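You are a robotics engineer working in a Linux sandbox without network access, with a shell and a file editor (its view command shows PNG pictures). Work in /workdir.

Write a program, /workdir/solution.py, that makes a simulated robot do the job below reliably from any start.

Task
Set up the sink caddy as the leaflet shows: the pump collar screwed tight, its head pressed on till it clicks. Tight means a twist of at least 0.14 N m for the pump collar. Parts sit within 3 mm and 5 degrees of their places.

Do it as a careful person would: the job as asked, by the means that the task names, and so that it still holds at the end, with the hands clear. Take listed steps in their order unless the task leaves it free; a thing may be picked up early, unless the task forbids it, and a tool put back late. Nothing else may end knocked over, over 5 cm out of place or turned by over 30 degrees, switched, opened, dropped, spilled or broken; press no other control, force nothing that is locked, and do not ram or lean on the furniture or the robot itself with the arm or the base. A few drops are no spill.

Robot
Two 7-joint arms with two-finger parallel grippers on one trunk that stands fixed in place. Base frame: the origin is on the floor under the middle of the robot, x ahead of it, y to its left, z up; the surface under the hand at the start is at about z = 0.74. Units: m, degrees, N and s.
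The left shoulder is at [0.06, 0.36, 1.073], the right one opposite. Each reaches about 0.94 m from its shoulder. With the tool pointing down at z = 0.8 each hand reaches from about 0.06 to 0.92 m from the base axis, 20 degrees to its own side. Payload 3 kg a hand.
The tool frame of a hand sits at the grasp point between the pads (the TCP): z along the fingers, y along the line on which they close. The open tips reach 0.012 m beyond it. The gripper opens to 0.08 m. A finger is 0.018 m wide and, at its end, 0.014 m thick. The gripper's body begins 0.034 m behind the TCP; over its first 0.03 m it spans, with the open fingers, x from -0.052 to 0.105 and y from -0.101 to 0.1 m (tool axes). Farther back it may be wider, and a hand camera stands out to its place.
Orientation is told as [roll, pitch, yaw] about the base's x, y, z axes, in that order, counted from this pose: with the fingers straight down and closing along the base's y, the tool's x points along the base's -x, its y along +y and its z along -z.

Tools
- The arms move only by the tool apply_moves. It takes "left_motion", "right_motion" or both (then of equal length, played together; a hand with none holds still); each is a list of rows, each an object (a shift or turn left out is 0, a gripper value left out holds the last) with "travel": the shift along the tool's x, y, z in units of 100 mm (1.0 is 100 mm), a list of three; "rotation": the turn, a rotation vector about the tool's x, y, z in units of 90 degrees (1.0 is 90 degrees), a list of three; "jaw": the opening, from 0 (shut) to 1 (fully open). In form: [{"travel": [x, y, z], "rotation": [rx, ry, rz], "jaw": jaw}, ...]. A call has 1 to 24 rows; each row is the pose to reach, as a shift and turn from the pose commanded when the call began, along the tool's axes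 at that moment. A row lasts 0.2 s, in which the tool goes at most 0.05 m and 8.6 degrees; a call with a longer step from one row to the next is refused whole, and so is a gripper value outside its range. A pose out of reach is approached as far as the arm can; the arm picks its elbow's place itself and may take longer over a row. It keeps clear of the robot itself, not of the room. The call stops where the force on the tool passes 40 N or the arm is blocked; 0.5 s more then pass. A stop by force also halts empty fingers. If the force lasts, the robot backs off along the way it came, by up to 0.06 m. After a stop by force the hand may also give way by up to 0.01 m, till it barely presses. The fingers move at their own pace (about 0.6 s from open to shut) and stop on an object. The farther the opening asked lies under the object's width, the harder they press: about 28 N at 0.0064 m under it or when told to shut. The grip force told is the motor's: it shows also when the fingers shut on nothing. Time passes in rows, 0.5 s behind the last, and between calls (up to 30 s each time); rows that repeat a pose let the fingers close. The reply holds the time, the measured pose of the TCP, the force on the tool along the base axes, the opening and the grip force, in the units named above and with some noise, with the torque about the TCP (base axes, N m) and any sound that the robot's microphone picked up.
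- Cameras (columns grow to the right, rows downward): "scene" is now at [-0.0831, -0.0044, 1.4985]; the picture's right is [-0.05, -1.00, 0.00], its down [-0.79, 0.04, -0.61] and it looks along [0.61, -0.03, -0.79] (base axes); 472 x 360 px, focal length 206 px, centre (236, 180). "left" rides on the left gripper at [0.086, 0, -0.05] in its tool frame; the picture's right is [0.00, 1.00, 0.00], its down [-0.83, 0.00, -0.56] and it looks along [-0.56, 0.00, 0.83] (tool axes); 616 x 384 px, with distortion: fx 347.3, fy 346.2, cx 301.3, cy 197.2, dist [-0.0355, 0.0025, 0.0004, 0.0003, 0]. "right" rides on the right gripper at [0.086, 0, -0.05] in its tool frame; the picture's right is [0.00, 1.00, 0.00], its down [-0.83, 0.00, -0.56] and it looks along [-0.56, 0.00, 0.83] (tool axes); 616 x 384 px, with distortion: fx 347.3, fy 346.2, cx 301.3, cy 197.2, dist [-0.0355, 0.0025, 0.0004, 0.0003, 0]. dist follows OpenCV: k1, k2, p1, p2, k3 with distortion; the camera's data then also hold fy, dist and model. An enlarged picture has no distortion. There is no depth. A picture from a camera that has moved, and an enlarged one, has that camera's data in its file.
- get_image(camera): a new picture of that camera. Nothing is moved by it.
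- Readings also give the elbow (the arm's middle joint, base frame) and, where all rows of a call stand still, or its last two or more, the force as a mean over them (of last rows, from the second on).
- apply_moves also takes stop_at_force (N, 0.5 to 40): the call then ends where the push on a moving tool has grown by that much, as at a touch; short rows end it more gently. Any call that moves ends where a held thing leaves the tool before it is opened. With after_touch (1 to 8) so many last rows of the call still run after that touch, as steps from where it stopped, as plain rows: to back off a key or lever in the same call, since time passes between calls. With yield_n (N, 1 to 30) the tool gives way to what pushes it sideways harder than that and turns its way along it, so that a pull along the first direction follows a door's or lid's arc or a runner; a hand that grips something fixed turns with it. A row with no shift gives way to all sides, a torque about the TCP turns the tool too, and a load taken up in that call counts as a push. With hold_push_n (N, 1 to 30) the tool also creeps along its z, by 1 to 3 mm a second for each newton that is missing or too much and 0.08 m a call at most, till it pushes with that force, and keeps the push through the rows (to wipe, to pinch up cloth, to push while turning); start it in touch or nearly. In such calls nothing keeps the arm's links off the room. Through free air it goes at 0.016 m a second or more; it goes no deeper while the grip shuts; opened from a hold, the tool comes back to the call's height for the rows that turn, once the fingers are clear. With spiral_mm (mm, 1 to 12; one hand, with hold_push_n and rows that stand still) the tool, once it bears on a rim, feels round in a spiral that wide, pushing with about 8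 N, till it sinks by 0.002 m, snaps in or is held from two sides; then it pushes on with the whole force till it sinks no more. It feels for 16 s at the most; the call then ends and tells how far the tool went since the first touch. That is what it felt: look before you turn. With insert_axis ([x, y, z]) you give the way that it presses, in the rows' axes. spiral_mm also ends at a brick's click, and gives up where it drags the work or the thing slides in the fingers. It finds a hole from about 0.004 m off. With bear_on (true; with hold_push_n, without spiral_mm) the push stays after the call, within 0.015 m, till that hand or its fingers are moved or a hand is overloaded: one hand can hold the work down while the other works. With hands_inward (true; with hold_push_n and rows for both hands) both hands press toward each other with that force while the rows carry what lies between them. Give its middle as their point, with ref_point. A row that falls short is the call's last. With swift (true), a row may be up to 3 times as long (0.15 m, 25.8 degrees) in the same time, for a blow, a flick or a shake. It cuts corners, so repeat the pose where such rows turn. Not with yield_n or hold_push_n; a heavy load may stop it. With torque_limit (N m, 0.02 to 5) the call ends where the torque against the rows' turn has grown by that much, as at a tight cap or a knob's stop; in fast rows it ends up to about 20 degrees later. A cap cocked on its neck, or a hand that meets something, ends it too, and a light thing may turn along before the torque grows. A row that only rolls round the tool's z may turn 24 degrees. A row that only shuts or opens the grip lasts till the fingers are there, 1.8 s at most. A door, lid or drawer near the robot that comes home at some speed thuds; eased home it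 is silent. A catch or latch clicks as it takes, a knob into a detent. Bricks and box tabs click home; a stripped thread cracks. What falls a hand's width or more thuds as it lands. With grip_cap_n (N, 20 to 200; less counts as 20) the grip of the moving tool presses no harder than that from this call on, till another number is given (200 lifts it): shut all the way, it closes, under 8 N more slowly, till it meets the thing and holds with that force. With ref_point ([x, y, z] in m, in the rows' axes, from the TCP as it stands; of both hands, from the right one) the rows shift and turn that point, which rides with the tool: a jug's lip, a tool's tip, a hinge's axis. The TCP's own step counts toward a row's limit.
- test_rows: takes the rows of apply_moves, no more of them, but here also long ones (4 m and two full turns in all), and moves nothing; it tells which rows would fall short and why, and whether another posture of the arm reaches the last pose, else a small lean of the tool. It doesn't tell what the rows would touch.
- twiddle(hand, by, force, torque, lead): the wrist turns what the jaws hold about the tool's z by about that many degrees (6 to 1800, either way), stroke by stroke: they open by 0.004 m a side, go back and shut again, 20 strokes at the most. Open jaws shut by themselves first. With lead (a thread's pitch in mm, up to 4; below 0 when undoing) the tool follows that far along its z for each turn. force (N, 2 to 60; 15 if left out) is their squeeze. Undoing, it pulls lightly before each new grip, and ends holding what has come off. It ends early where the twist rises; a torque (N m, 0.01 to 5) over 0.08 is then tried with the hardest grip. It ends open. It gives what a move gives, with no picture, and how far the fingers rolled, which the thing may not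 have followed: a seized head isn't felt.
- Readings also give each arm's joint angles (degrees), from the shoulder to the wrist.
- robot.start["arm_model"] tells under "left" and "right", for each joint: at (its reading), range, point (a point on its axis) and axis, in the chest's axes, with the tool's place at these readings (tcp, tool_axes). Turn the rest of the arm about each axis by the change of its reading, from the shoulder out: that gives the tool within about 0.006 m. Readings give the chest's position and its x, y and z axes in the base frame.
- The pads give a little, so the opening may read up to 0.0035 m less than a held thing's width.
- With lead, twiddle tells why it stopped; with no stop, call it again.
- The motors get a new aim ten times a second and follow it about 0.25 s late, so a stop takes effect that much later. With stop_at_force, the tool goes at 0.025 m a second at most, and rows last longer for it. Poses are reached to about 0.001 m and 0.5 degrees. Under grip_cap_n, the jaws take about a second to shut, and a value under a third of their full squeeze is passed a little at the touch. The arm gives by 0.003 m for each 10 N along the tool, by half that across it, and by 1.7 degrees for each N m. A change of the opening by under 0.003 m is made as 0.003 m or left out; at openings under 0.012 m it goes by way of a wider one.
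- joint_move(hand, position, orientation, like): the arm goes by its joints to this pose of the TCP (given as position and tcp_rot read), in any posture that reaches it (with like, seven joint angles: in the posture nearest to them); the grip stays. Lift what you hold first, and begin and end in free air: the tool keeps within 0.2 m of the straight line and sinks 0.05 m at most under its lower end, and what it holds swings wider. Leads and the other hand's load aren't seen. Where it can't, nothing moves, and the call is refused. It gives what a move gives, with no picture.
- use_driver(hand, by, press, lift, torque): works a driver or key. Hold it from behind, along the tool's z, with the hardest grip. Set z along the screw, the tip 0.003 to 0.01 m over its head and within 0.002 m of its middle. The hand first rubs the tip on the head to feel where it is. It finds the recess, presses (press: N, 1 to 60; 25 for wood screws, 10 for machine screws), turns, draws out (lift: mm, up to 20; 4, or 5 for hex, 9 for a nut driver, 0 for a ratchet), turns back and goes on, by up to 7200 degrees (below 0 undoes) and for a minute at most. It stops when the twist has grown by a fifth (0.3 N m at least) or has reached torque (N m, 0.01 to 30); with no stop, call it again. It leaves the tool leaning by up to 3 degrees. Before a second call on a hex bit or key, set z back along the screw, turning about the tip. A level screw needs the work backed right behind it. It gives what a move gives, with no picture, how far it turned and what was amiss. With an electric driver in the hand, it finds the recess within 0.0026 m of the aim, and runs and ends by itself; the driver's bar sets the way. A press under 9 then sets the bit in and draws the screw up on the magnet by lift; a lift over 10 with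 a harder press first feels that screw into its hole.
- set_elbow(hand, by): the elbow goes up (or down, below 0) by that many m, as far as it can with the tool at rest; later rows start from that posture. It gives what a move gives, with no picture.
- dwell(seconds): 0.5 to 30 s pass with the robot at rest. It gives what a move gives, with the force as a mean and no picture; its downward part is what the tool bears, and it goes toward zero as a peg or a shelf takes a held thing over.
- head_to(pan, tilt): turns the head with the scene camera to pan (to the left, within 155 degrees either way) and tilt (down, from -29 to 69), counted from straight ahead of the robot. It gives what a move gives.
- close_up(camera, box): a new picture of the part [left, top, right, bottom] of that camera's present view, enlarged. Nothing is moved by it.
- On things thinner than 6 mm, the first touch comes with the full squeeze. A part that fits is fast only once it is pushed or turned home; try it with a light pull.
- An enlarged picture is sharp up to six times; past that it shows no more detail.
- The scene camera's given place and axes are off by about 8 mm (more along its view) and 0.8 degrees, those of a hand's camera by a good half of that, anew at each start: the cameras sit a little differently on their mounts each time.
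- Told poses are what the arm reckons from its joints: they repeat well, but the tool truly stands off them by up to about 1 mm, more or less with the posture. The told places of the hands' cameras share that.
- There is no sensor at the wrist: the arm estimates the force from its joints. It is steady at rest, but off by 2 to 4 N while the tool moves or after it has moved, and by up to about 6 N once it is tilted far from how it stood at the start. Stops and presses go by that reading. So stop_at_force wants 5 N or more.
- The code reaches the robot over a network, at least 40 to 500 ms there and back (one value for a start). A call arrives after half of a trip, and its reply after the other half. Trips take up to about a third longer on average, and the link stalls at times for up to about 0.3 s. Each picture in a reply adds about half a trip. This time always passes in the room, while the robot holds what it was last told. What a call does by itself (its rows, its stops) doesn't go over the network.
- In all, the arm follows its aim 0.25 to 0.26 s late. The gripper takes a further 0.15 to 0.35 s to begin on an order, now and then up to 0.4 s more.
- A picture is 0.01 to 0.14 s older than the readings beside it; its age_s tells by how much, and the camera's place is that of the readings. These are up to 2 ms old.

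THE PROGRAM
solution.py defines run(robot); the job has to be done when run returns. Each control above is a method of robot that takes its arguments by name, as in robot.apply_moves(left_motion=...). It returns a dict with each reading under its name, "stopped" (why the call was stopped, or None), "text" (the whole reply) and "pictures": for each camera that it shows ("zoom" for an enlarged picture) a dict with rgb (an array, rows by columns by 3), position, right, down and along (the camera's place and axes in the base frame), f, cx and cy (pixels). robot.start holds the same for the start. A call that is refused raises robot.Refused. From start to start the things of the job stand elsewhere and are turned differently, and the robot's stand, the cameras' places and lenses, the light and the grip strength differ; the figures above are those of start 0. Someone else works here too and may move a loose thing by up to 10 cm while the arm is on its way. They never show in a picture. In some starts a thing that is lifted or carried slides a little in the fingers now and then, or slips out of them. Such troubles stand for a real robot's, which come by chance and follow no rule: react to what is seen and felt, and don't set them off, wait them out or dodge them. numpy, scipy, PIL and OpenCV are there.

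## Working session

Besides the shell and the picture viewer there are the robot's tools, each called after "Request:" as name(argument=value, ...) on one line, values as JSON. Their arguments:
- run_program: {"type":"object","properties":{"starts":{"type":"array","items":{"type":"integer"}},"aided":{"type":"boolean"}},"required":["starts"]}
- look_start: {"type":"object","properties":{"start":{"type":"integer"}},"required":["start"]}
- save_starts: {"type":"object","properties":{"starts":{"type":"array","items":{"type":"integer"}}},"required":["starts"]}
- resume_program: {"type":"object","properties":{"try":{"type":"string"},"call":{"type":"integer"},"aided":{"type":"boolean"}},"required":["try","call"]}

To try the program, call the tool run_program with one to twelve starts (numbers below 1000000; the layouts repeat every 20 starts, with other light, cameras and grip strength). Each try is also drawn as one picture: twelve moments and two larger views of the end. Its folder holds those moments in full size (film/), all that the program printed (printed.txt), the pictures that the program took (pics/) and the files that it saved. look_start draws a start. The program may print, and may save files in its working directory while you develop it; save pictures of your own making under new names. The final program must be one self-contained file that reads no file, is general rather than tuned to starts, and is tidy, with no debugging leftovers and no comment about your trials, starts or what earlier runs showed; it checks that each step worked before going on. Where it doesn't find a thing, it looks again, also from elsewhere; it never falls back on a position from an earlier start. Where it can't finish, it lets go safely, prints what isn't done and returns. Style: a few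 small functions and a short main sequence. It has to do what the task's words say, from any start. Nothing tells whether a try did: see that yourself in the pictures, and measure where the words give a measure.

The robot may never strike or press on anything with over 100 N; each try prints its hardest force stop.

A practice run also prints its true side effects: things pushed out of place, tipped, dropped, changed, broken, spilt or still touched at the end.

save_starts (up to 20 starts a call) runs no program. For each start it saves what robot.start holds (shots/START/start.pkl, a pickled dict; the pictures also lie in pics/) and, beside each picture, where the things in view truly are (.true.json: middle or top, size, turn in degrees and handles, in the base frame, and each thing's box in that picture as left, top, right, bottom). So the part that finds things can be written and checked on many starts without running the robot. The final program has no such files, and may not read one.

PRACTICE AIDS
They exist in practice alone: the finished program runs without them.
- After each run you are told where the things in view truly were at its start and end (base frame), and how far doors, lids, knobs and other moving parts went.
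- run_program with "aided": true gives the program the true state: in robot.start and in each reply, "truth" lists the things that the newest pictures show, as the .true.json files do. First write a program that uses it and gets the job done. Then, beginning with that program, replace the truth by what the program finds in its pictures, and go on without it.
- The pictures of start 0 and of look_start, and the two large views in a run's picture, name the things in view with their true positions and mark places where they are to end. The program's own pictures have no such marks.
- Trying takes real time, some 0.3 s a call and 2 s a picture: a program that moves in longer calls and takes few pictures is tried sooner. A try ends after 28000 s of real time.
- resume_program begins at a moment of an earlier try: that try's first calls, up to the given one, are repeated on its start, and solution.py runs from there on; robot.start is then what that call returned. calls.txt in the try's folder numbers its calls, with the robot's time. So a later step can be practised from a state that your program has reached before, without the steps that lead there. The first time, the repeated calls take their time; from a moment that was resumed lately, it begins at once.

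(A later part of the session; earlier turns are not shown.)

```bash
cd /workdir && cat src/h_actions.py src/z_main.py dev/hooks.py
```

```text
# ------------------------------------------------------------------ taking and putting

def go_above(world, arm, joints, tool):
    if not world.follow(arm, arm.solve(tool, joints)[0][0], tool):
        raise NoWay(f"no way for the {arm.side} arm")


def spot(world, arm, name):
    """Measure the part from the hand that hovers over it."""
    pictures = look(world, arm, points_of(name, world.poses[name]))
    T, score = fit(SHAPES[name], world.poses[name], pictures[-1:], world.solids(name), 0.003, (0.003, 0.003, 0.0005, 2, 2, 4), free=())
    other, other_score = find(world, name, pictures, [T]) if 0.3 <= score < 0.5 and name not in world.placed else (T, 0)
    if score < 0.3 or other_score > score + 0.1 and not is_same(name, T, other):
        raise Trouble(f"the {name} is not where it was")
    return T


def reach_in(arm, tool, name):
    """Go along the fingers to the tool pose, gently at the end."""
    if arm.move(tool @ pose(-0.05 * Z), 0.08) or arm.move(tool, stop_at_force=8):
        arm.move(tool @ pose(-HOVER * Z), 0.08)
        raise Trouble(f"the hand met something on its way to the {name}")


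def draw_back(arm, width):
    """Open the fingers from a part this wide and take them clear of it."""
    arm.grip(width + SPARE)
    arm.move(arm.aim @ pose(-HOVER * Z), 0.08)


def take(world, job):
    """Look at the part from close by, grip it and lift it."""
    arm, name, hold = job.arm, job.name, job.take
    arm.grip(job.width + SPARE)
    go_above(world, arm, hold.joints, hold.tool @ pose(-HOVER * Z))
    world.poses[name] = spot(world, arm, name)
    reach_in(arm, world.poses[name] @ inv(hold.T) @ hold.tool, name)
    soft = name == "scourer"
    arm.grip(job.width * SQUASH * soft)
    world.link.call("dwell", seconds=1)
    if arm.is_empty or not soft and abs(arm.width - job.width) > 0.005:
        draw_back(arm, max(job.width, arm.width))
        raise Trouble(f"the fingers did not get the {name}")
    arm.load = Load(name, inv(arm.pose) @ world.poses.pop(name), job.width)
    if arm.move(pose(hold.shift) @ arm.aim, 0.08):
        raise Trouble(f"the {name} did not come along")
    weigh_up(world, arm, look(world, arm, held_points(arm)))


def held_points(arm):
    return points_of(arm.load.name, arm.pose @ arm.load.T)


def held_shape(arm):
    """The model of what the hand holds; the scourer is as thin as the fingers squeeze it."""
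    name, held, width = arm.load
    return sponge(*np.where(np.abs(held[1, :2]) > 0.7, round(arm.width / width - 0.01, 2), 1)) if name == "scourer" else SHAPES[name]


def slid(arm, pictures):
    """The likeliest poses of what the hand holds, if it has slid or turned between the pads."""
    x, z, angle = grid_points((-0.024, 0.025, 0.002), (-0.012, 0.04, 0.002), np.arange(-48, 49, 3)).reshape(-1, 3).T
    shape, poses = held_shape(arm), arm.pose @ pose(np.outer(x, X) + np.outer(z, Z), np.outer(angle, Y)) @ arm.load.T
    poses = poses[np.argsort(-in_batches(4000, lambda some: likeness(shape, some, pictures, 0.002, 48), poses))[:300]]
    poses = poses[np.argsort(-likeness(shape, poses, pictures, 0.001))]
    return poses[distinct(shape, poses, 2)]


def weigh_up(world, arm, pictures, hosts=()):
    """Measure, in the same pictures, how the part sits in the hand and where the things stand that are to take it."""
    def fitted(T):
        guesses = [Guess(SHAPES[host], world.poses[host], pictures, (0.0015, 0.0015, 0.001) + (0.1 if host == "caddy" else 1,) * 2 + (0.5,))
                   for host in hosts]
        return adjust(guesses + [Guess(held_shape(arm), T, pictures, (0.004, 0.0005, 0.004, 2, 8, 2), arm.pose)], world.solids(*hosts), 0.004)

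    for picture in pictures:
        picture.drift.spread = np.array(FIXED) if picture.mount is arm.mount else 1.5 * np.array(DRIFT)
    *bases, part = fitted(arm.pose @ arm.load.T)
    for T in slid(arm, pictures) if part.score < CERTAIN else ():
        other = fitted(T)
        if other[-1].score > max(part.score + 0.07, LIKELY):
            *bases, part = other
    if part.score > 0.3:
        arm.load = arm.load._replace(T=inv(arm.pose) @ part.T)
    for host, base in zip(hosts, bases):
        if base.score < 0.35:
            raise Trouble(f"the {host} is not where it was")
        world.note(host, base.T)


def tool_for(arm, goal):
    """The tool pose that brings what the hand holds to the goal with the least turning."""
    return nearest(arm.load.name, arm.pose @ arm.load.T, goal) @ inv(arm.load.T)


def lower(arm, tool):
    """Go down to the tool pose and a little past it, till something bears; tells how far above it the hand stopped."""
    top = arm.aim[2, 3] - tool[2, 3]
    for height, speed in ((max(top - 0.007, 0.006), 0.008), (0.006, 0.02), (-0.004, 0.008)):
        if height < arm.aim[2, 3] - tool[2, 3] - 0.001 and arm.move(pose(height * Z) @ tool, speed, stop_at_force=6):
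            break
    return arm.pose[2, 3] - tool[2, 3]


def let_go(world, arm):
    (name, held, width), arm.load = arm.load, None
    world.poses[name], world.link.traces[name] = arm.pose @ held, middle_of(name, arm.pose @ held)
    draw_back(arm, width)


def set_down(world, job):
    """Put the part on the table, from where it can be taken in another way."""
    arm, name = job.arm, job.name
    go_above(world, arm, job.put.joints, pose(0.045 * Z) @ job.put.tool)
    weigh_up(world, arm, look(world, arm, held_points(arm)))
    tool = tool_for(arm, job.put.T)
    if not has_room(world, arm, tool):
        tool = pose(Z * (TABLE_Z - held_points(arm)[:, 2].min())) @ arm.aim
    lower(arm, tool)
    let_go(world, arm)
    world.poses[name] = settler(world, name)(world.poses[name][None])[0]
    make_sure(world, name)


def has_room(world, arm, tool):
    """Whether the arm can bring its hand to this pose near the present one, and open it there."""
    joints, reached = arm.solve(tool, arm.joints)
    return reached[0] and world.room_for_arm(arm, joints)[0] > 0.005 and clearance(world, tool[None], arm.load.width, 0 * Z, (), 0)[0] > 0


def hosts_of(name):
    return list(dict.fromkeys(["caddy", PARTS[name].host]))


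def line_up(world, arm, height, views):
    """Measure from so many sides, bring the part to this height over its place and tell the tool's pose at the place."""
    name = arm.load.name
    skin = SHAPES[name].skin()[:, :3]
    foot = skin[skin[:, 2] < SHAPES[name].low[2] + 0.012][:60]
    ends = [carry(pose(np.outer((height - 0.008, height), Z)) @ place_of(world, name), end).reshape(-1, 3)
            for end in ([foot[foot[:, 0] < 0], foot[foot[:, 0] > 0]] if name == "rail" else [foot])]
    whole = held_points(arm)
    clusters = ends if name == "rail" else [np.vstack([whole, *ends])]
    pictures = look(world, arm, *clusters)
    pictures += side_views(world, world.other(arm), name, np.vstack([whole[:25], *ends]), clusters, views, [eye_of(arm)])
    weigh_up(world, arm, pictures, hosts_of(name))
    tool = tool_for(arm, place_of(world, name))
    if not has_room(world, arm, tool):
        raise Trouble(f"the {name} sits badly in the hand")
    goal = pose(height * Z) @ tool
    if gap(arm.pose, goal)[0] > 0.005 and arm.move(goal, stop_at_force=10):
        raise Trouble(f"the {name} met something over its place")
    if not arm.swing(arm.solve(goal, arm.joints)[0][0], goal):
        arm.move(goal, stop_at_force=10)
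    return tool


def seat(world, arm, tool):
    """Lower the part into its place, feeling for it if it fits snugly; tells whether it is seen to be in."""
    name, down = arm.load.name, list(-arm.pose[2, :3])
    if lower(arm, tool) > 0.003 and name in ("bottle", "head", "grid", "cup"):
        arm.rows([{}] * 2, hold_push_n=10, spiral_mm=3, insert_axis=down)
    elif name == "head":
        arm.rows([{}] * 6, hold_push_n=12, insert_axis=down)
    weigh_up(world, arm, [picture for camera in world.arms for picture in look(world, camera, held_points(arm))], hosts_of(name))
    return is_home(world, name, arm.pose @ arm.load.T, 1.5)


def check(world, arm, name, leeway=1.0, fastened=False):
    """Measure the part that the hand has just left against what it sits on; tells whether it is at its place."""
    points = points_of(name, world.poses[name])
    pictures = look(world, arm, points) + side_views(world, world.other(arm), name, points, [points], 2, [eye_of(arm)])
    return seen_home(world, name, pictures, leeway, fastened)


def seen_home(world, name, pictures, leeway, fastened=True):
    """Whether the pictures show the part at its place."""
    hosts = hosts_of(name)
    fits = [adjust([Guess(SHAPES[name], T, pictures, (0.003,) * 3 + (4,) * 3)] + [Guess(SHAPES[host], world.poses[host], pictures) for host in hosts],
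                   world.solids(name, *hosts), 0.004)[0] for T in (world.poses[name], place_of(world, name, fastened))]
    part = max(fits, key=lambda guess: guess.score)
    world.poses[name] = part.T
    return part.score > 0.35 and is_home(world, name, part.T, leeway, fastened)


def insert(world, job):
    """Put the part into its place and let go of it."""
    arm, name, height = job.arm, job.name, PARTS[job.name].depth / 1000 + 0.004
    world.link.heard = ""
    go_above(world, arm, job.put.joints, pose((height + 0.04) * Z) @ job.put.tool)
    line_up(world, arm, height, 1)
    for _ in range(4):
        tool = line_up(world, arm, height, 2)
        if seat(world, arm, tool):
            break
        arm.move(pose((tool[2, 3] + height - arm.aim[2, 3]) * Z) @ arm.aim, 0.03)
    else:
        raise Trouble(f"the {name} would not go in")
    let_go(world, arm)
    if not check(world, arm, name, 2.5 if name in FASTENINGS else 1):
        raise Trouble(f"the {name} does not sit right")
    world.placed.append(name)


# ------------------------------------------------------------------ fastening the pump

def hover_over(world, name, height, opening, turns=ROUND[::2]):
    """Bring a hand over the part, fingers down; tells the arm and its tool pose at this height on the part's axis."""
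    park(world, *world.arms)
    tools = every(frame(carry(world.poses[name], height * Z)[0], -Z, world.poses[name][:3, 0]), turns)
    arm = min(world.arms, key=lambda arm: world.postures(arm, tools)[1].min())
    arm.grip(opening)
    tool = tools[world.go(arm, tools @ pose(-HOVER * Z), margin=0.015)]
    tool[:3, 3] = carry(spot(world, arm, name), height * Z)[0]
    return arm, tool


def screw(world):
    """Turn the collar down on the bottle till the twist is well over the one asked for."""
    arm, tool = hover_over(world, "collar", 0.011, 0.033 + SPARE)
    reach_in(arm, tool, "collar")
    tight = any("rose to the torque" in str(arm.call("twiddle", hand=arm.side, by=720, force=20, torque=0.2, lead=3)) for _ in range(3))
    world.poses["collar"] = pose((arm.pose[2, 3] - tool[2, 3]) * Z) @ world.poses["collar"]
    draw_back(arm, 0.033)
    if not (check(world, arm, "collar", 1.3, fastened=True) and tight):
        raise Trouble("the collar is not tight")


def aim_spout(world):
    """Turn the head on its stem if the spout does not point to the front."""
    for _ in range(3):
        angle = turn_of(place_of(world, "head") @ inv(world.poses["head"]))[2]
        if abs(angle) > 2.2:
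            arm, tool = hover_over(world, "head", 0.014, 0.025 + SPARE, OBLONG)
            reach_in(arm, tool, "head")
            arm.grip(0)
            arm.move(tool @ turned(Z, -angle))
            draw_back(arm, 0.025)
            world.poses["head"] = world.poses["head"] @ turned(Z, angle)
            check(world, arm, "head")


def press(world):
    """Push the head down with the shut fingers, harder each time, till it clicks."""
    aim_spout(world)
    arm, tool = hover_over(world, "head", 0.034, 0)
    reach_in(arm, pose(0.004 * Z) @ tool, "head")
    for force, speed in ((28, 0.006), (39, 0.008), (39, 0.02)):
        if "snap" not in world.link.heard:
            arm.move(pose(-0.024 * Z) @ tool, speed, stop_at_force=force)
            arm.move(pose(0.004 * Z) @ tool, 0.03)
    arm.move(tool @ pose(-HOVER * Z), 0.08)
    if not (check(world, arm, "head", 1.3, fastened=True) and "snap" in world.link.heard):
        raise Trouble("the head is not pressed on")


FASTENINGS = {"collar": screw, "head": press}


# ------------------------------------------------------------------ the job

def unfinished(world):
    return [name for name in PARTS if name not in world.placed or name in FASTENINGS and name not in world.fastened]


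def get_bearings(world):
    """Learn where things are; while a hand is full, only how the part sits in it and where the caddy stands."""
    for arm in world.arms:
        if arm.load:
            weigh_up(world, arm, look(world, arm, held_points(arm)))
            make_sure(world, "caddy")
            return park(world, *world.arms)
    take_stock(world)
    for name in ("caddy", unfinished(world)[0]):
        if name in world.unsure:
            raise Trouble(f"the {name} was not found")


def advance(world, name, setbacks):
    """Make the next move toward having this part in its place, and fast."""
    if name in world.placed:
        FASTENINGS[name](world)
        world.fastened.append(name)
    else:
        job = plan(world, name, direct=setbacks % 3 < 2 or name == "rail")
        world.unsure.add(job.name)
        if not job.arm.load:
            take(world, job)
        (insert if job.final else set_down)(world, job)
        world.unsure.discard(job.name)
    park(world, *sorted(world.arms, key=lambda arm: -arm.pose[2, 3]))


def review(world):
    """Look the finished caddy over; the parts that stand loose in it have to be put in again if they have shifted."""
    for name in ("scourer", "brush", "rail"):
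        arm, points = looker(world, world.poses[name][1, 3] + 0.05), points_of(name, world.poses[name])
        if not any(seen_home(world, name, side_views(world, arm, name, points, [points], 2, slant=45), 1.4) for _ in range(2)):
            world.placed.remove(name)
            world.unsure.add(name)
    park(world, *world.arms)


def back_off(world):
    """Take the hands, with what they hold, clear of everything."""
    for arm in world.arms:
        for _ in range(5):
            with suppress(Trouble):
                if world.room_for(arm, arm.joints)[0] < 0.02:
                    arm.move(pose(0.02 * (Z if arm.load else -arm.aim[:3, 2])) @ arm.aim, 0.06, stop_at_force=20)


def give_up(world):
    """Put down what a hand holds, on a free spot or else right below, and take the hands away."""
    for arm in world.arms:
        with suppress(Trouble):
            if arm.load:
                set_down(world, plan(world, arm.load.name, away_from=[world.poses["caddy"][:3, 3]]))
        with suppress(Trouble):
            if arm.load:
                lower(arm, pose(Z * (TABLE_Z - held_points(arm)[:, 2].min())) @ arm.aim)
                let_go(world, arm)
    back_off(world)
    with suppress(Trouble):
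        park(world, *world.arms)
    print("not done:", ", ".join(unfinished(world)))


def run(robot):
    world, setbacks, informed = World(robot), Counter(), False
    for _ in range(60):
        if not unfinished(world) or max(setbacks.values(), default=0) > 4:
            break
        name = unfinished(world)[0]
        try:
            if not informed:
                get_bearings(world)
            advance(world, name, setbacks[name])
            if not unfinished(world):
                review(world)
            informed = not world.unsure
        except Trouble as trouble:
            print(trouble)
            setbacks[name], informed = setbacks[name] + 1, False
            back_off(world)
    if unfinished(world):
        give_up(world)


# ---- dev hooks
import pickle as _pk, time as _tm, traceback as _tb, os as _os
_log = open("log.txt", "w"); _W = [None]; _n = [0]; _pics = []; _calls = [0]; _truth = {}
def note(*a):
    t = _W[0].link.now.get("t", 0) if _W[0] else 0
    print("%6.1f #%d" % (t, _calls[0]), *[np.round(x, 4).tolist() if isinstance(x, (np.ndarray, float, np.floating)) else x for x in a], file=_log, flush=True)
_World_init = World.__init__
def _wi(self, robot):
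    _World_init(self, robot); _W[0] = self
World.__init__ = _wi
_call = Link.call
def _c(self, name, **a):
    _calls[0] += 1
    if not _truth: _truth.update({t["name"]: t for t in self.now.get("truth", [])})
    try: r = _call(self, name, **a)
    except Trouble as e: _calls[0] -= 1; note("REFUSED", name, np.array(a.get("position", 0.)), np.round(a.get("like", 0))); raise
    if name not in ("get_image", "close_up", "dwell"):
        side = a.get("hand") or ("left" if "left_motion" in a else "right")
        opts = {k: v for k, v in a.items() if k not in ("left_motion", "right_motion", "position", "orientation", "like", "hand", "insert_axis")}
        extra = {k: v for k, v in r.items() if not k.startswith(("left", "right", "chest", "head", "stop")) and k not in ("text", "pictures", "t", "truth", "stopped") or "went since" in k}
        rows = a.get(side + "_motion", [])
        note("   ", name[:5], side[0], len(rows), "jaw" if rows and "jaw" in rows[-1] else "", opts or "", "p", np.array(r[side + "_position"]), "F", np.round(r[side + "_force"], 1), "w", r[side + "_gripper_width"], r[side + "_finger_force"], (r["stopped"] or "").split(":", 1)[-1].split(";")[0][:60], extra or "")
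    for t in r.get("truth", []): _truth.setdefault(t["name"], t)
    return r
Link.call = _c
_move = Arm.move
def _mv(self, goal, *a, **k):
    r = _move(self, goal, *a, **k)
    if not r and gap(self.pose, goal)[0] > 0.0012: note("         off", np.round(1000 * (self.pose[:3, 3] - goal[:3, 3]), 1), np.round(turn_of(self.pose @ inv(goal)), 1))
    return r
Arm.move = _mv
_Pinit = Picture.__init__
def _pi(self, data, tool, mount, drift, *a):
    _Pinit(self, data, tool, mount, drift, *a); self.rgb = data["rgb"]; self.no = len(_pics)
    w = _W[0]
    if (tool == np.eye(4)).all(): self.no = -1; return
    _pics.append(dict({k: v for k, v in data.items() if k != "rgb"}, rgb=cv2.imencode(".jpg", data["rgb"], [1, 95])[1], cam=[x.side for x in w.arms if x.mount is mount][0], call=_calls[0],
                      tools=[(x.pose, x.width, x.load and tuple(x.load)) for x in w.arms], joints=[x.joints for x in w.arms], poses=dict(w.poses), done=list(w.placed), drift=id(drift)))
Picture.__init__ = _pi
_adjust = adjust
def adjust(guesses, others=(), *a, **k):
    T0 = [g.T for g in guesses]; _adjust(guesses, others, *a, **k); ims = {}
    for g, T in zip(guesses, T0):
        name = ([n for n in SHAPES if SHAPES[n] is g.shape] + ["tips" if g.shape is TIPS else "scourer"])[0]; m = pose(g.shape.middle); T1 = g.T
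        note("  fit", name, "%d-%d" % (g.pictures[0].no, g.pictures[-1].no), "%.2f" % g.score, "d", np.round(1000 * ((T1 @ m)[:3, 3] - (T @ m)[:3, 3]), 1), np.round(turn_of(T1 @ inv(T)), 1), "at", (T1 @ m)[:3, 3], "lean %.1f" % lean(T1))
        if len(g.pictures) < 10 and name != "tips" and _n[0]:
            for P in g.pictures:
                im = ims.setdefault(P.no, [P.rgb[:, :, ::-1].copy(), ""]); im[1] += " %s %.2f" % (name, g.score); pts = carry(T1, g.shape.outline(carry(inv(T1), P.camera[:3, 3])[0])[0])
                pts = pts[~P.hidden(pts, list(others) + [(h.shape, h.T) for h in guesses if h is not g])] if len(pts) else pts
                for u in P.pixels(pts): cv2.circle(im[0], tuple(int(round(x * 8)) for x in u), 6, (0, 255, 0) if g is guesses[-1] else (255, 255, 0), -1, cv2.LINE_AA, 3)
    for no, (im, txt) in ims.items():
        cv2.putText(im, txt, (4, 376), 0, 0.55, (0, 255, 255), 1); cv2.imwrite("o%03d.jpg" % no, im, [1, 85])
    return guesses
_first = first_look
def first_look(world):
    r = _first(world); note("first", [np.round(a.mount.offset * [1000, 1000, 1000, 1, 1, 1], 2).tolist() for a in world.arms], world.wall, world.front); return r
_stock = take_stock
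def take_stock(world):
    note("STOCK", sorted(world.unsure)); _stock(world); note("STOCK done")
_sure = make_sure
def make_sure(world, name, *a):
    _n[0] = 1; note("SURE", name); _sure(world, name, *a)
_home = is_home
def is_home(world, name, T, leeway=1.0, fastened=False):
    r = _home(world, name, T, leeway, fastened); g = nearest(name, T, place_of(world, name, fastened)); m = pose(SHAPES[name].middle); d = inv(g @ m) @ T @ m
    note("home" if leeway == 1.5 else "HOME", name, r, np.round(1000 * d[:3, 3], 1), np.round(turn_of(d), 1)); return r
_lower = lower
def lower(arm, tool):
    r = _lower(arm, tool); note("short", arm.load.name, round(1000 * r, 1)); return r
_find = find
def find(world, name, *a, **k):
    T, s = _find(world, name, *a, **k); note("  find", name, "%.2f" % s, carry(T, SHAPES[name].middle)[0], "lean %.0f" % lean(T)); return T, s
_plan = plan
def plan(world, name, *a, **k):
    t = _tm.process_time(); p = _plan(world, name, *a, **k)
    note("PLAN", p.name, p.arm.side, "w %.0f tilt %.0f/%.0f" % (p.width * 1000, 180 - lean(p.take.tool), 180 - lean(p.put.tool)), "final" if p.final else p.put.T[:2, 3], "%.0fs" % (_tm.process_time() - t)); return p
_Tinit = Trouble.__init__
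def _ti(self, *a): Exception.__init__(self, *a); isinstance(self, Refusal) or note("noway" if isinstance(self, NoWay) else "TROUBLE", *a)
Trouble.__init__ = _ti
_run = run
def run(robot):
    try: _run(robot)
    except Exception: _log.write(_tb.format_exc()); print(_tb.format_exc().splitlines()[-1])
    w = _W[0]; note("END", w.placed, w.fastened, "cpu %.0f" % _tm.process_time(), "MB", __import__("resource").getrusage(0).ru_maxrss // 1024)
    _pk.dump(dict(pics=_pics, mounts={a.side: (a.mount.offset, a.mount.table_colour, a.mount.base) for a in w.arms}, poses=w.poses, wall=w.wall, front=w.front, done=w.placed, truth=_truth, start={k: v for k, v in robot.start.items() if k != "pictures"}), open("data.pkl", "wb"))
```

```bash
cd /workdir/dev && cat ed.py lib.py t14.py t42.py t40.py lg.sh
```

```text
def sub(f,a,b,n=1):
    f='/workdir/src/'+f; s=open(f).read(); assert a in s,(f,a); open(f,'w').write(s.replace(a,b) if n==0 else s.replace(a,b,n))
def cut(f,a,b,new):
    f='/workdir/src/'+f; s=open(f).read(); i=s.index(a); j=s.index(b,i) if b else len(s); open(f,'w').write(s[:i]+new+s[j:])
A,B,C,D,E,F,G,H,Zm='a_geometry.py b_models.py c_vision.py d_arms.py e_finding.py f_planning.py g_looking.py h_actions.py z_main.py'.split()
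import sys,glob,os,pickle,time
for _f in sorted(glob.glob(os.environ.get('SRC','/workdir/src')+'/[a-y]_*.py')): exec(compile(open(_f).read(),_f,'exec'))
from util import loaddata, save, truth
from mont import mont
np.set_printoptions(precision=4,suppress=True,linewidth=160)
def rundir(i): return sorted(glob.glob(f'/workdir/runs/009_start{i}')+glob.glob(f'/workdir/runs/010_start{i}'))[0]
CAMERA = frame((0.0863, 0, -0.051), (-0.5616, 0, 0.8274), (-0.8274, 0, -0.5616))
def dataset(d):
    d=rundir(d) if isinstance(d,int) else d; D=loaddata(d if d.startswith('/') else '/workdir/runs/'+d); arms={k:Mount(MOUNT,CAMERA) for k in('left','right')}; out=[]
    for p in D['pics']:
        if p['cam']=='scene': continue
        tool=p['tool'] if 'tool' in p else out[-1].tool
        sc=[(FINGER,tool@pose(Y*0.04)),(FINGER,tool@turned(Z,180)@pose(Y*0.04))]
        P=Picture(p,tool,arms[p['cam']],out[-1].drift if out and p['tag']!='wide' else Slack(DRIFT),sc); P.tag=p['tag']; P.cam=p['cam']; P.rgb=p['rgb']; out.append(P)
    return out,D['truth'],arms
def tpose(t,z=None):
    c=list(t['centre']); c[2]=t['foot_top_z'][0] if z is None else z
    return pose(c,(0,0,t['yaw']))
def draw(P,items,scale=1,others=()):
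    im=cv2.resize(P.rgb,None,fx=scale,fy=scale,interpolation=cv2.INTER_CUBIC)
    for shape,T in items:
        pts,_=shape.outline(carry(inv(T),P.camera[:3,3])[0]); pts=carry(T,pts)
        pts=pts[~P.hidden(pts,others)]
        for u in (P.pixels(pts)+0.5)*scale-0.5: cv2.circle(im,tuple(int(round(x*8)) for x in u),6,(0,255,0),-1,cv2.LINE_AA,3)
    return im[:,:,::-1]
def plane(P,T,x0,x1,y0,y1,res,grid=10):
    """picture resampled on the xy plane of T, mm units, y up"""
    xs,ys=np.meshgrid(np.arange(x0,x1,res),np.arange(y1,y0,-res))
    im=sample(P.rgb,P.pixels(carry(T,np.stack([xs,ys,0*xs],-1).reshape(-1,3)/1000).reshape(xs.shape+(3,)))).copy()
    o=im.copy()
    for x in np.arange(np.ceil(x0/grid)*grid,x1,grid):
        u=int(round((x-x0)/res)); cv2.line(o,(u,0),(u,9999),(0,255,255),1); cv2.putText(im,'%g'%x,(u+1,10),0,0.35,(0,255,0),1); cv2.putText(o,'%g'%x,(u+1,10),0,0.35,(0,255,0),1)
    for y in np.arange(np.ceil(y0/grid)*grid,y1,grid):
        v=int(round((y1-y)/res)); cv2.line(o,(0,v),(9999,v),(0,255,255),1); cv2.putText(im,'%g'%y,(1,v-1),0,0.35,(0,255,0),1); cv2.putText(o,'%g'%y,(1,v-1),0,0.35,(0,255,0),1)
    return cv2.addWeighted(im,0.7,o,0.3,0)[:,:,::-1]
LONG=dict(caddy='sink caddy',rail='cloth rail',grid='drip grid',scourer='pink scourer',cup='brush cup',brush='palm brush',bottle='amber bottle',collar='pump collar',head='pump head',board='caddy parts board',leaflet='caddy leaflet')
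def calibrated(d):
    Ps,tr,arms=dataset(d); S=[P for P in Ps if P.tag=='sink caddy']
    T,s=fit(SHAPES['caddy'],tpose(tr['sink caddy']),S,reach=0.012,give=LEVEL,free=list(arms.values())+[P.drift for P in S])
    return Ps,tr,T
def pics(Ps,n): return [P for P in Ps if P.tag==LONG[n]]
def facing(P,c,axis):
    """plane through c that holds axis (as x) and faces the camera"""
    v=P.camera[:3,3]-c; axis=unit(np.array(axis,float)); n=unit(v-axis*(v@axis)); return frame(c,n,np.cross(n,axis))
def cached(i):
    f=f'/workdir/dev/cache/cal{i}.pkl'
    Ps,tr,arms=dataset(i)
    if not os.path.exists(f):
        Ps,tr,T=calibrated(i); os.makedirs('/workdir/dev/cache',exist_ok=True)
        pickle.dump(([P.mount.offset for P in Ps],T),open(f,'wb')); Ps,tr,arms=dataset(i)
    off,T=pickle.load(open(f,'rb'))
    for P,o in zip(Ps,off): P.mount.add(o-P.mount.offset)
    return Ps,tr,T
def set_table(Ps):
    for P in Ps[:2]: note_table_colour(P)
def old_set_table(Ps):
    for P in Ps:
        if P.tag=='wide' and not hasattr(P.mount,'table_colour'):
            P.mount.table_colour=np.zeros(3,np.float32)
            g=np.stack(np.meshgrid(np.arange(0.42,0.8,0.01),np.arange(-0.6,0.5,0.01),[0.74]),-1).reshape(-1,3); g=g[~P.hidden(g)]
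            c=sample(P.colours(1),P.pixels(g)[None])[0]
            w=np.abs(c[:,:2]-(0.19,0.36)).max(1)<0.12; c=c[w]; c=c[c[:,2]>np.median(c[:,2])-0.1]
            P.mount.table_colour=np.median(c,0)-np.float32((0,0,0.04))
SYM=dict(bottle=turned(Z,np.arange(0,360,90.)),grid=turned(Z,np.array([0,180.])),rail=turned(Z,np.array([0,180.])),scourer=np.array([np.eye(4),pose((0,0,0.09),(180,0,0))]))
def err(n,A,B):
    m=pose(SHAPES[n].middle)
    if n in('cup','brush','collar'): return gap(A@m,B@m)[0]*1000,np.degrees(np.arccos(np.clip(A[:3,2]@B[:3,2],-1,1)))
    d,a=gap(A@SYM.get(n,np.eye(4)[None])@m,B@m); return d[a.argmin()]*1000,a.min()
def plan_view(w,extra=(),f='m.png',res=0.001,ret=False):
    im=np.full((int(0.8/res),int(1.1/res),3),255,np.uint8); items=[(n,carry(T,SHAPES[n].surface(0.003))) for n,T in w.poses.items() if n in SOUGHT]
    pts=np.vstack([p for n,p in items]); pts=pts[pts[:,2].argsort()]
    col=cv2.applyColorMap(np.clip((pts[:,2]-0.74)/0.16*255,0,255).astype(np.uint8),cv2.COLORMAP_JET)[:,0]
    for p,c in zip(pts,col): cv2.circle(im,(int((0.65-p[1])/res),int((1.0-p[0])/res)),2,c.tolist(),-1)
    for P in extra:
        for p in P: cv2.circle(im,(int((0.65-p[1])/res),int((1.0-p[0])/res)),1,(0,0,0),-1)
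    cv2.line(im,(int((0.65-w.wall)/res),0),(int((0.65-w.wall)/res),9999),(0,0,0))
    if ret: return im
    cv2.imwrite(f,im)
def rundata(d):
    """pictures of an online run with the poses believed at the time"""
    D=pickle.load(open(f'/workdir/runs/{d}/data.pkl','rb')); M={k:Mount(MOUNT,D['mounts'][k][2]) for k in('left','right')}; out=[]; dr={}
    for k in M: M[k].add(D['mounts'][k][0]); M[k].table_colour=D['mounts'][k][1]
    for i,p in enumerate(D['pics']):
        p=dict(p,rgb=cv2.imdecode(p['rgb'],1)); me=p['cam']=='right'; sc=[]
        for k,(T,w,load) in enumerate(p['tools']):
            sc+=[(FINGER,F) for F in every(T,OBLONG,pose(Y*w/2))]+[(PALM,T)]*(k!=me)
        zoom='dist' not in p
        P=Picture(p,p['tools'][me][0],M[p['cam']],out[-1].drift if zoom else Slack(DRIFT),sc); P.no=i; P.zoom=zoom; P.rgb=p['rgb']; P.cam=p['cam']; P.tool,P.width,P.load=p['tools'][me]; P.poses=p['poses']; P.tools=p['tools']; P.done=p['done']; P.data=p
        out.append(P)
    return out,D,M
class Start:
    class Refused(Exception): pass
    def __init__(s,D):
        s.start=dict(pickle.load(open('/workdir/shots/0/start.pkl','rb')))
        s.start['arm_model']=D['start']['arm_model'] if 'start' in D else s.start['arm_model']
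def runworld(d):
    Ps,D,M=rundata(d); w=World(Start(D)); w.wall,w.front=D['wall'],D['front']
    for a in w.arms: a.mount=M[a.side]
    for a,p in zip(w.arms,[(0.3,0.38,1.18),(0.3,-0.5,1.15)]): w.link.now[a.side+'_joint angles']=w.postures(a,pose(p)@DOWN)[0][0]
    return w,Ps,D
from t11 import *
import resource
def whole(w):
    txt=[]; t=time.time()
    for n in PARTS:
        for k in range(5):
            try: p=plan(w,n)
            except Trouble as e: txt.append('FAIL %s'%e); break
            h=p.take; r=clearance(w,h.tool[None],p.width,h.shift,(p.name,))[0]
            txt.append('%s %s w%.0f %.0f/%.0f'%(p.name[:3],p.arm.side[0],1000*p.width,180-lean(p.take.tool),180-lean(p.put.tool))+(' r%.1f'%(1000*r))*int(r<0.007)+('' if p.final else ' via%.0f'%lean(p.put.T))); w.poses[p.name]=p.put.T
            if p.final: break
        else: txt.append('FAIL loop')
        w.poses[n]=place_of(w,n); w.placed.append(n)
    return '|'.join(txt)+' %.0fs %dMB'%(time.time()-t,resource.getrusage(0).ru_maxrss>>10)
if __name__=='__main__':
    for i in eval(sys.argv[1]): print(i,whole(mkworld(i)),flush=True)
from t11 import *
RESTS=dict(bottle=STANDING+ON_SIDE[:1],collar=ON_SIDE[:1],head=[(9,90,9)]+UPENDED,grid=ON_SIDE[2:3]+ON_SIDE[:1]+UPENDED,scourer=ON_SIDE[1:3],cup=STANDING+ON_SIDE[:1]+UPENDED,brush=ON_SIDE[:1],rail=ON_SIDE[:1])
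def dropped(seed,n,rest):
    g=np.random.default_rng(seed); w=mkworld(int(g.integers(20)))
    for m in PARTS:
        if m==n: break
        w.poses[m]=place_of(w,m,True); w.placed.append(m)
    a=carry(w.poses.pop(n),SHAPES[n].middle)[0]; b=w.poses['caddy'][:3,3]
    for k in range(2000):
        s=g.uniform(0,1)*(g.random()<0.5)
        T=settler(w,n)((pose(a+s*(b-a)+g.normal(size=3)*(0.025+k*1e-4),(0,0,g.uniform(0,360)))@pose(turn=rest)@pose(-SHAPES[n].middle))[None])[0]
        p=carry(T,SHAPES[n].surface(0.004)); m=carry(T,SHAPES[n].middle)[0]
        if w.distance(p+0.003*Z,(),0.01).min()>0.001 and (p[:,2].min()<0.741 or w.distance(np.r_[m[:2],0.75][None],(),0.01,floor=False)[0]<0) and m[0]>w.front+0.02: break
    w.poses[n]=T
    return w
def fall(w,n,T):
    ups=every(pose(turn=SOUGHT[n][1]),PARTS[n].turns)[:,2,:3]; u=T[:3,:3]@ups[(ups@T[2,:3]).argmax()]; m=middle_of(n,T)
    R=pose(turn=unit(np.cross(u,Z))*np.degrees(np.arccos(min(u[2],1))))
    return settler(w,n)((pose(m)@R@pose(-m)@T)[None])[0]
def bring(w,n):
    txt=[]; t=time.time()
    for k in range(6):
        try: p=plan(w,n)
        except Trouble as e: txt.append('FAIL %s'%e); break
        h=p.take; r=clearance(w,h.tool[None],p.width,h.shift,(p.name,))[0]
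        txt.append('%s %s w%.0f %.0f/%.0f'%(p.name[:3],p.arm.side[0],1000*p.width,180-lean(p.take.tool),180-lean(p.take.tool if p.put.tool is None else p.put.tool))+(' r%.1f'%(1000*r))*int(r<0.007)+' '+p.kind+('' if p.kind=='insert' else '%.0f'%lean(p.put.T))); w.poses[p.name]=fall(w,p.name,p.put.T)
        if p.kind in('insert','hand over'): break
    else: txt.append('FAIL loop')
    return '|'.join(txt)+' %.0fs'%(time.time()-t)
if __name__=='__main__':
    for n in sys.argv[1].split(','):
        for rest in RESTS[n]:
            for s in eval(sys.argv[2]):
                w=dropped(s,n,rest); m=carry(w.poses[n],SHAPES[n].middle)[0]
                print(n,rest,s,np.round(m,3),bring(w,n),flush=True)
from lib import *
def state(d,call):
    w,Ps,D=runworld(d); P=[P for P in Ps if P.data['call']<=call][-1]
    w.poses=dict(P.poses); w.placed=list(P.done)
    for a,q,(T,wd,load) in zip(w.arms,P.data['joints'],P.tools):
        n=w.link.now; n[a.side+'_joint angles']=q; n[a.side+'_position']=T[:3,3]; n[a.side+'_gripper_width']=wd
        n[a.side+'_tcp_rot']=Rotation.from_matrix((T@DOWN)[:3,:3]).as_euler('xyz',degrees=True); a.load=load and Load(*load); a.aim=T
    return w
if __name__=='__main__':
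    w=state('018_start2',390); print(w.arms[1].joints)
    qb=w.arms[1].joints
    w=state('018_start2',377); a=w.arms[1]; print(a.joints, a.load.name)
    print(a.tool_at(np.linspace(a.joints,qb,7))[:,:3,3], w.room_for(a,np.linspace(a.joints,qb,7)))
    for k in range(3):
        r=w.route(a,qb); print(r.round(), a.tool_at(r)[:,:3,3].round(2).tolist())
#!/bin/sh
grep -E "PLAN|short|HOME|home|TROUBLE|noway|heard|twidd|END|STOCK \[|Error|limit at" /workdir/runs/$1/log.txt | cut -c1-${2:-150} | sed -e 's/, /,/g' -e "s/{'by.*} p/p/"
```

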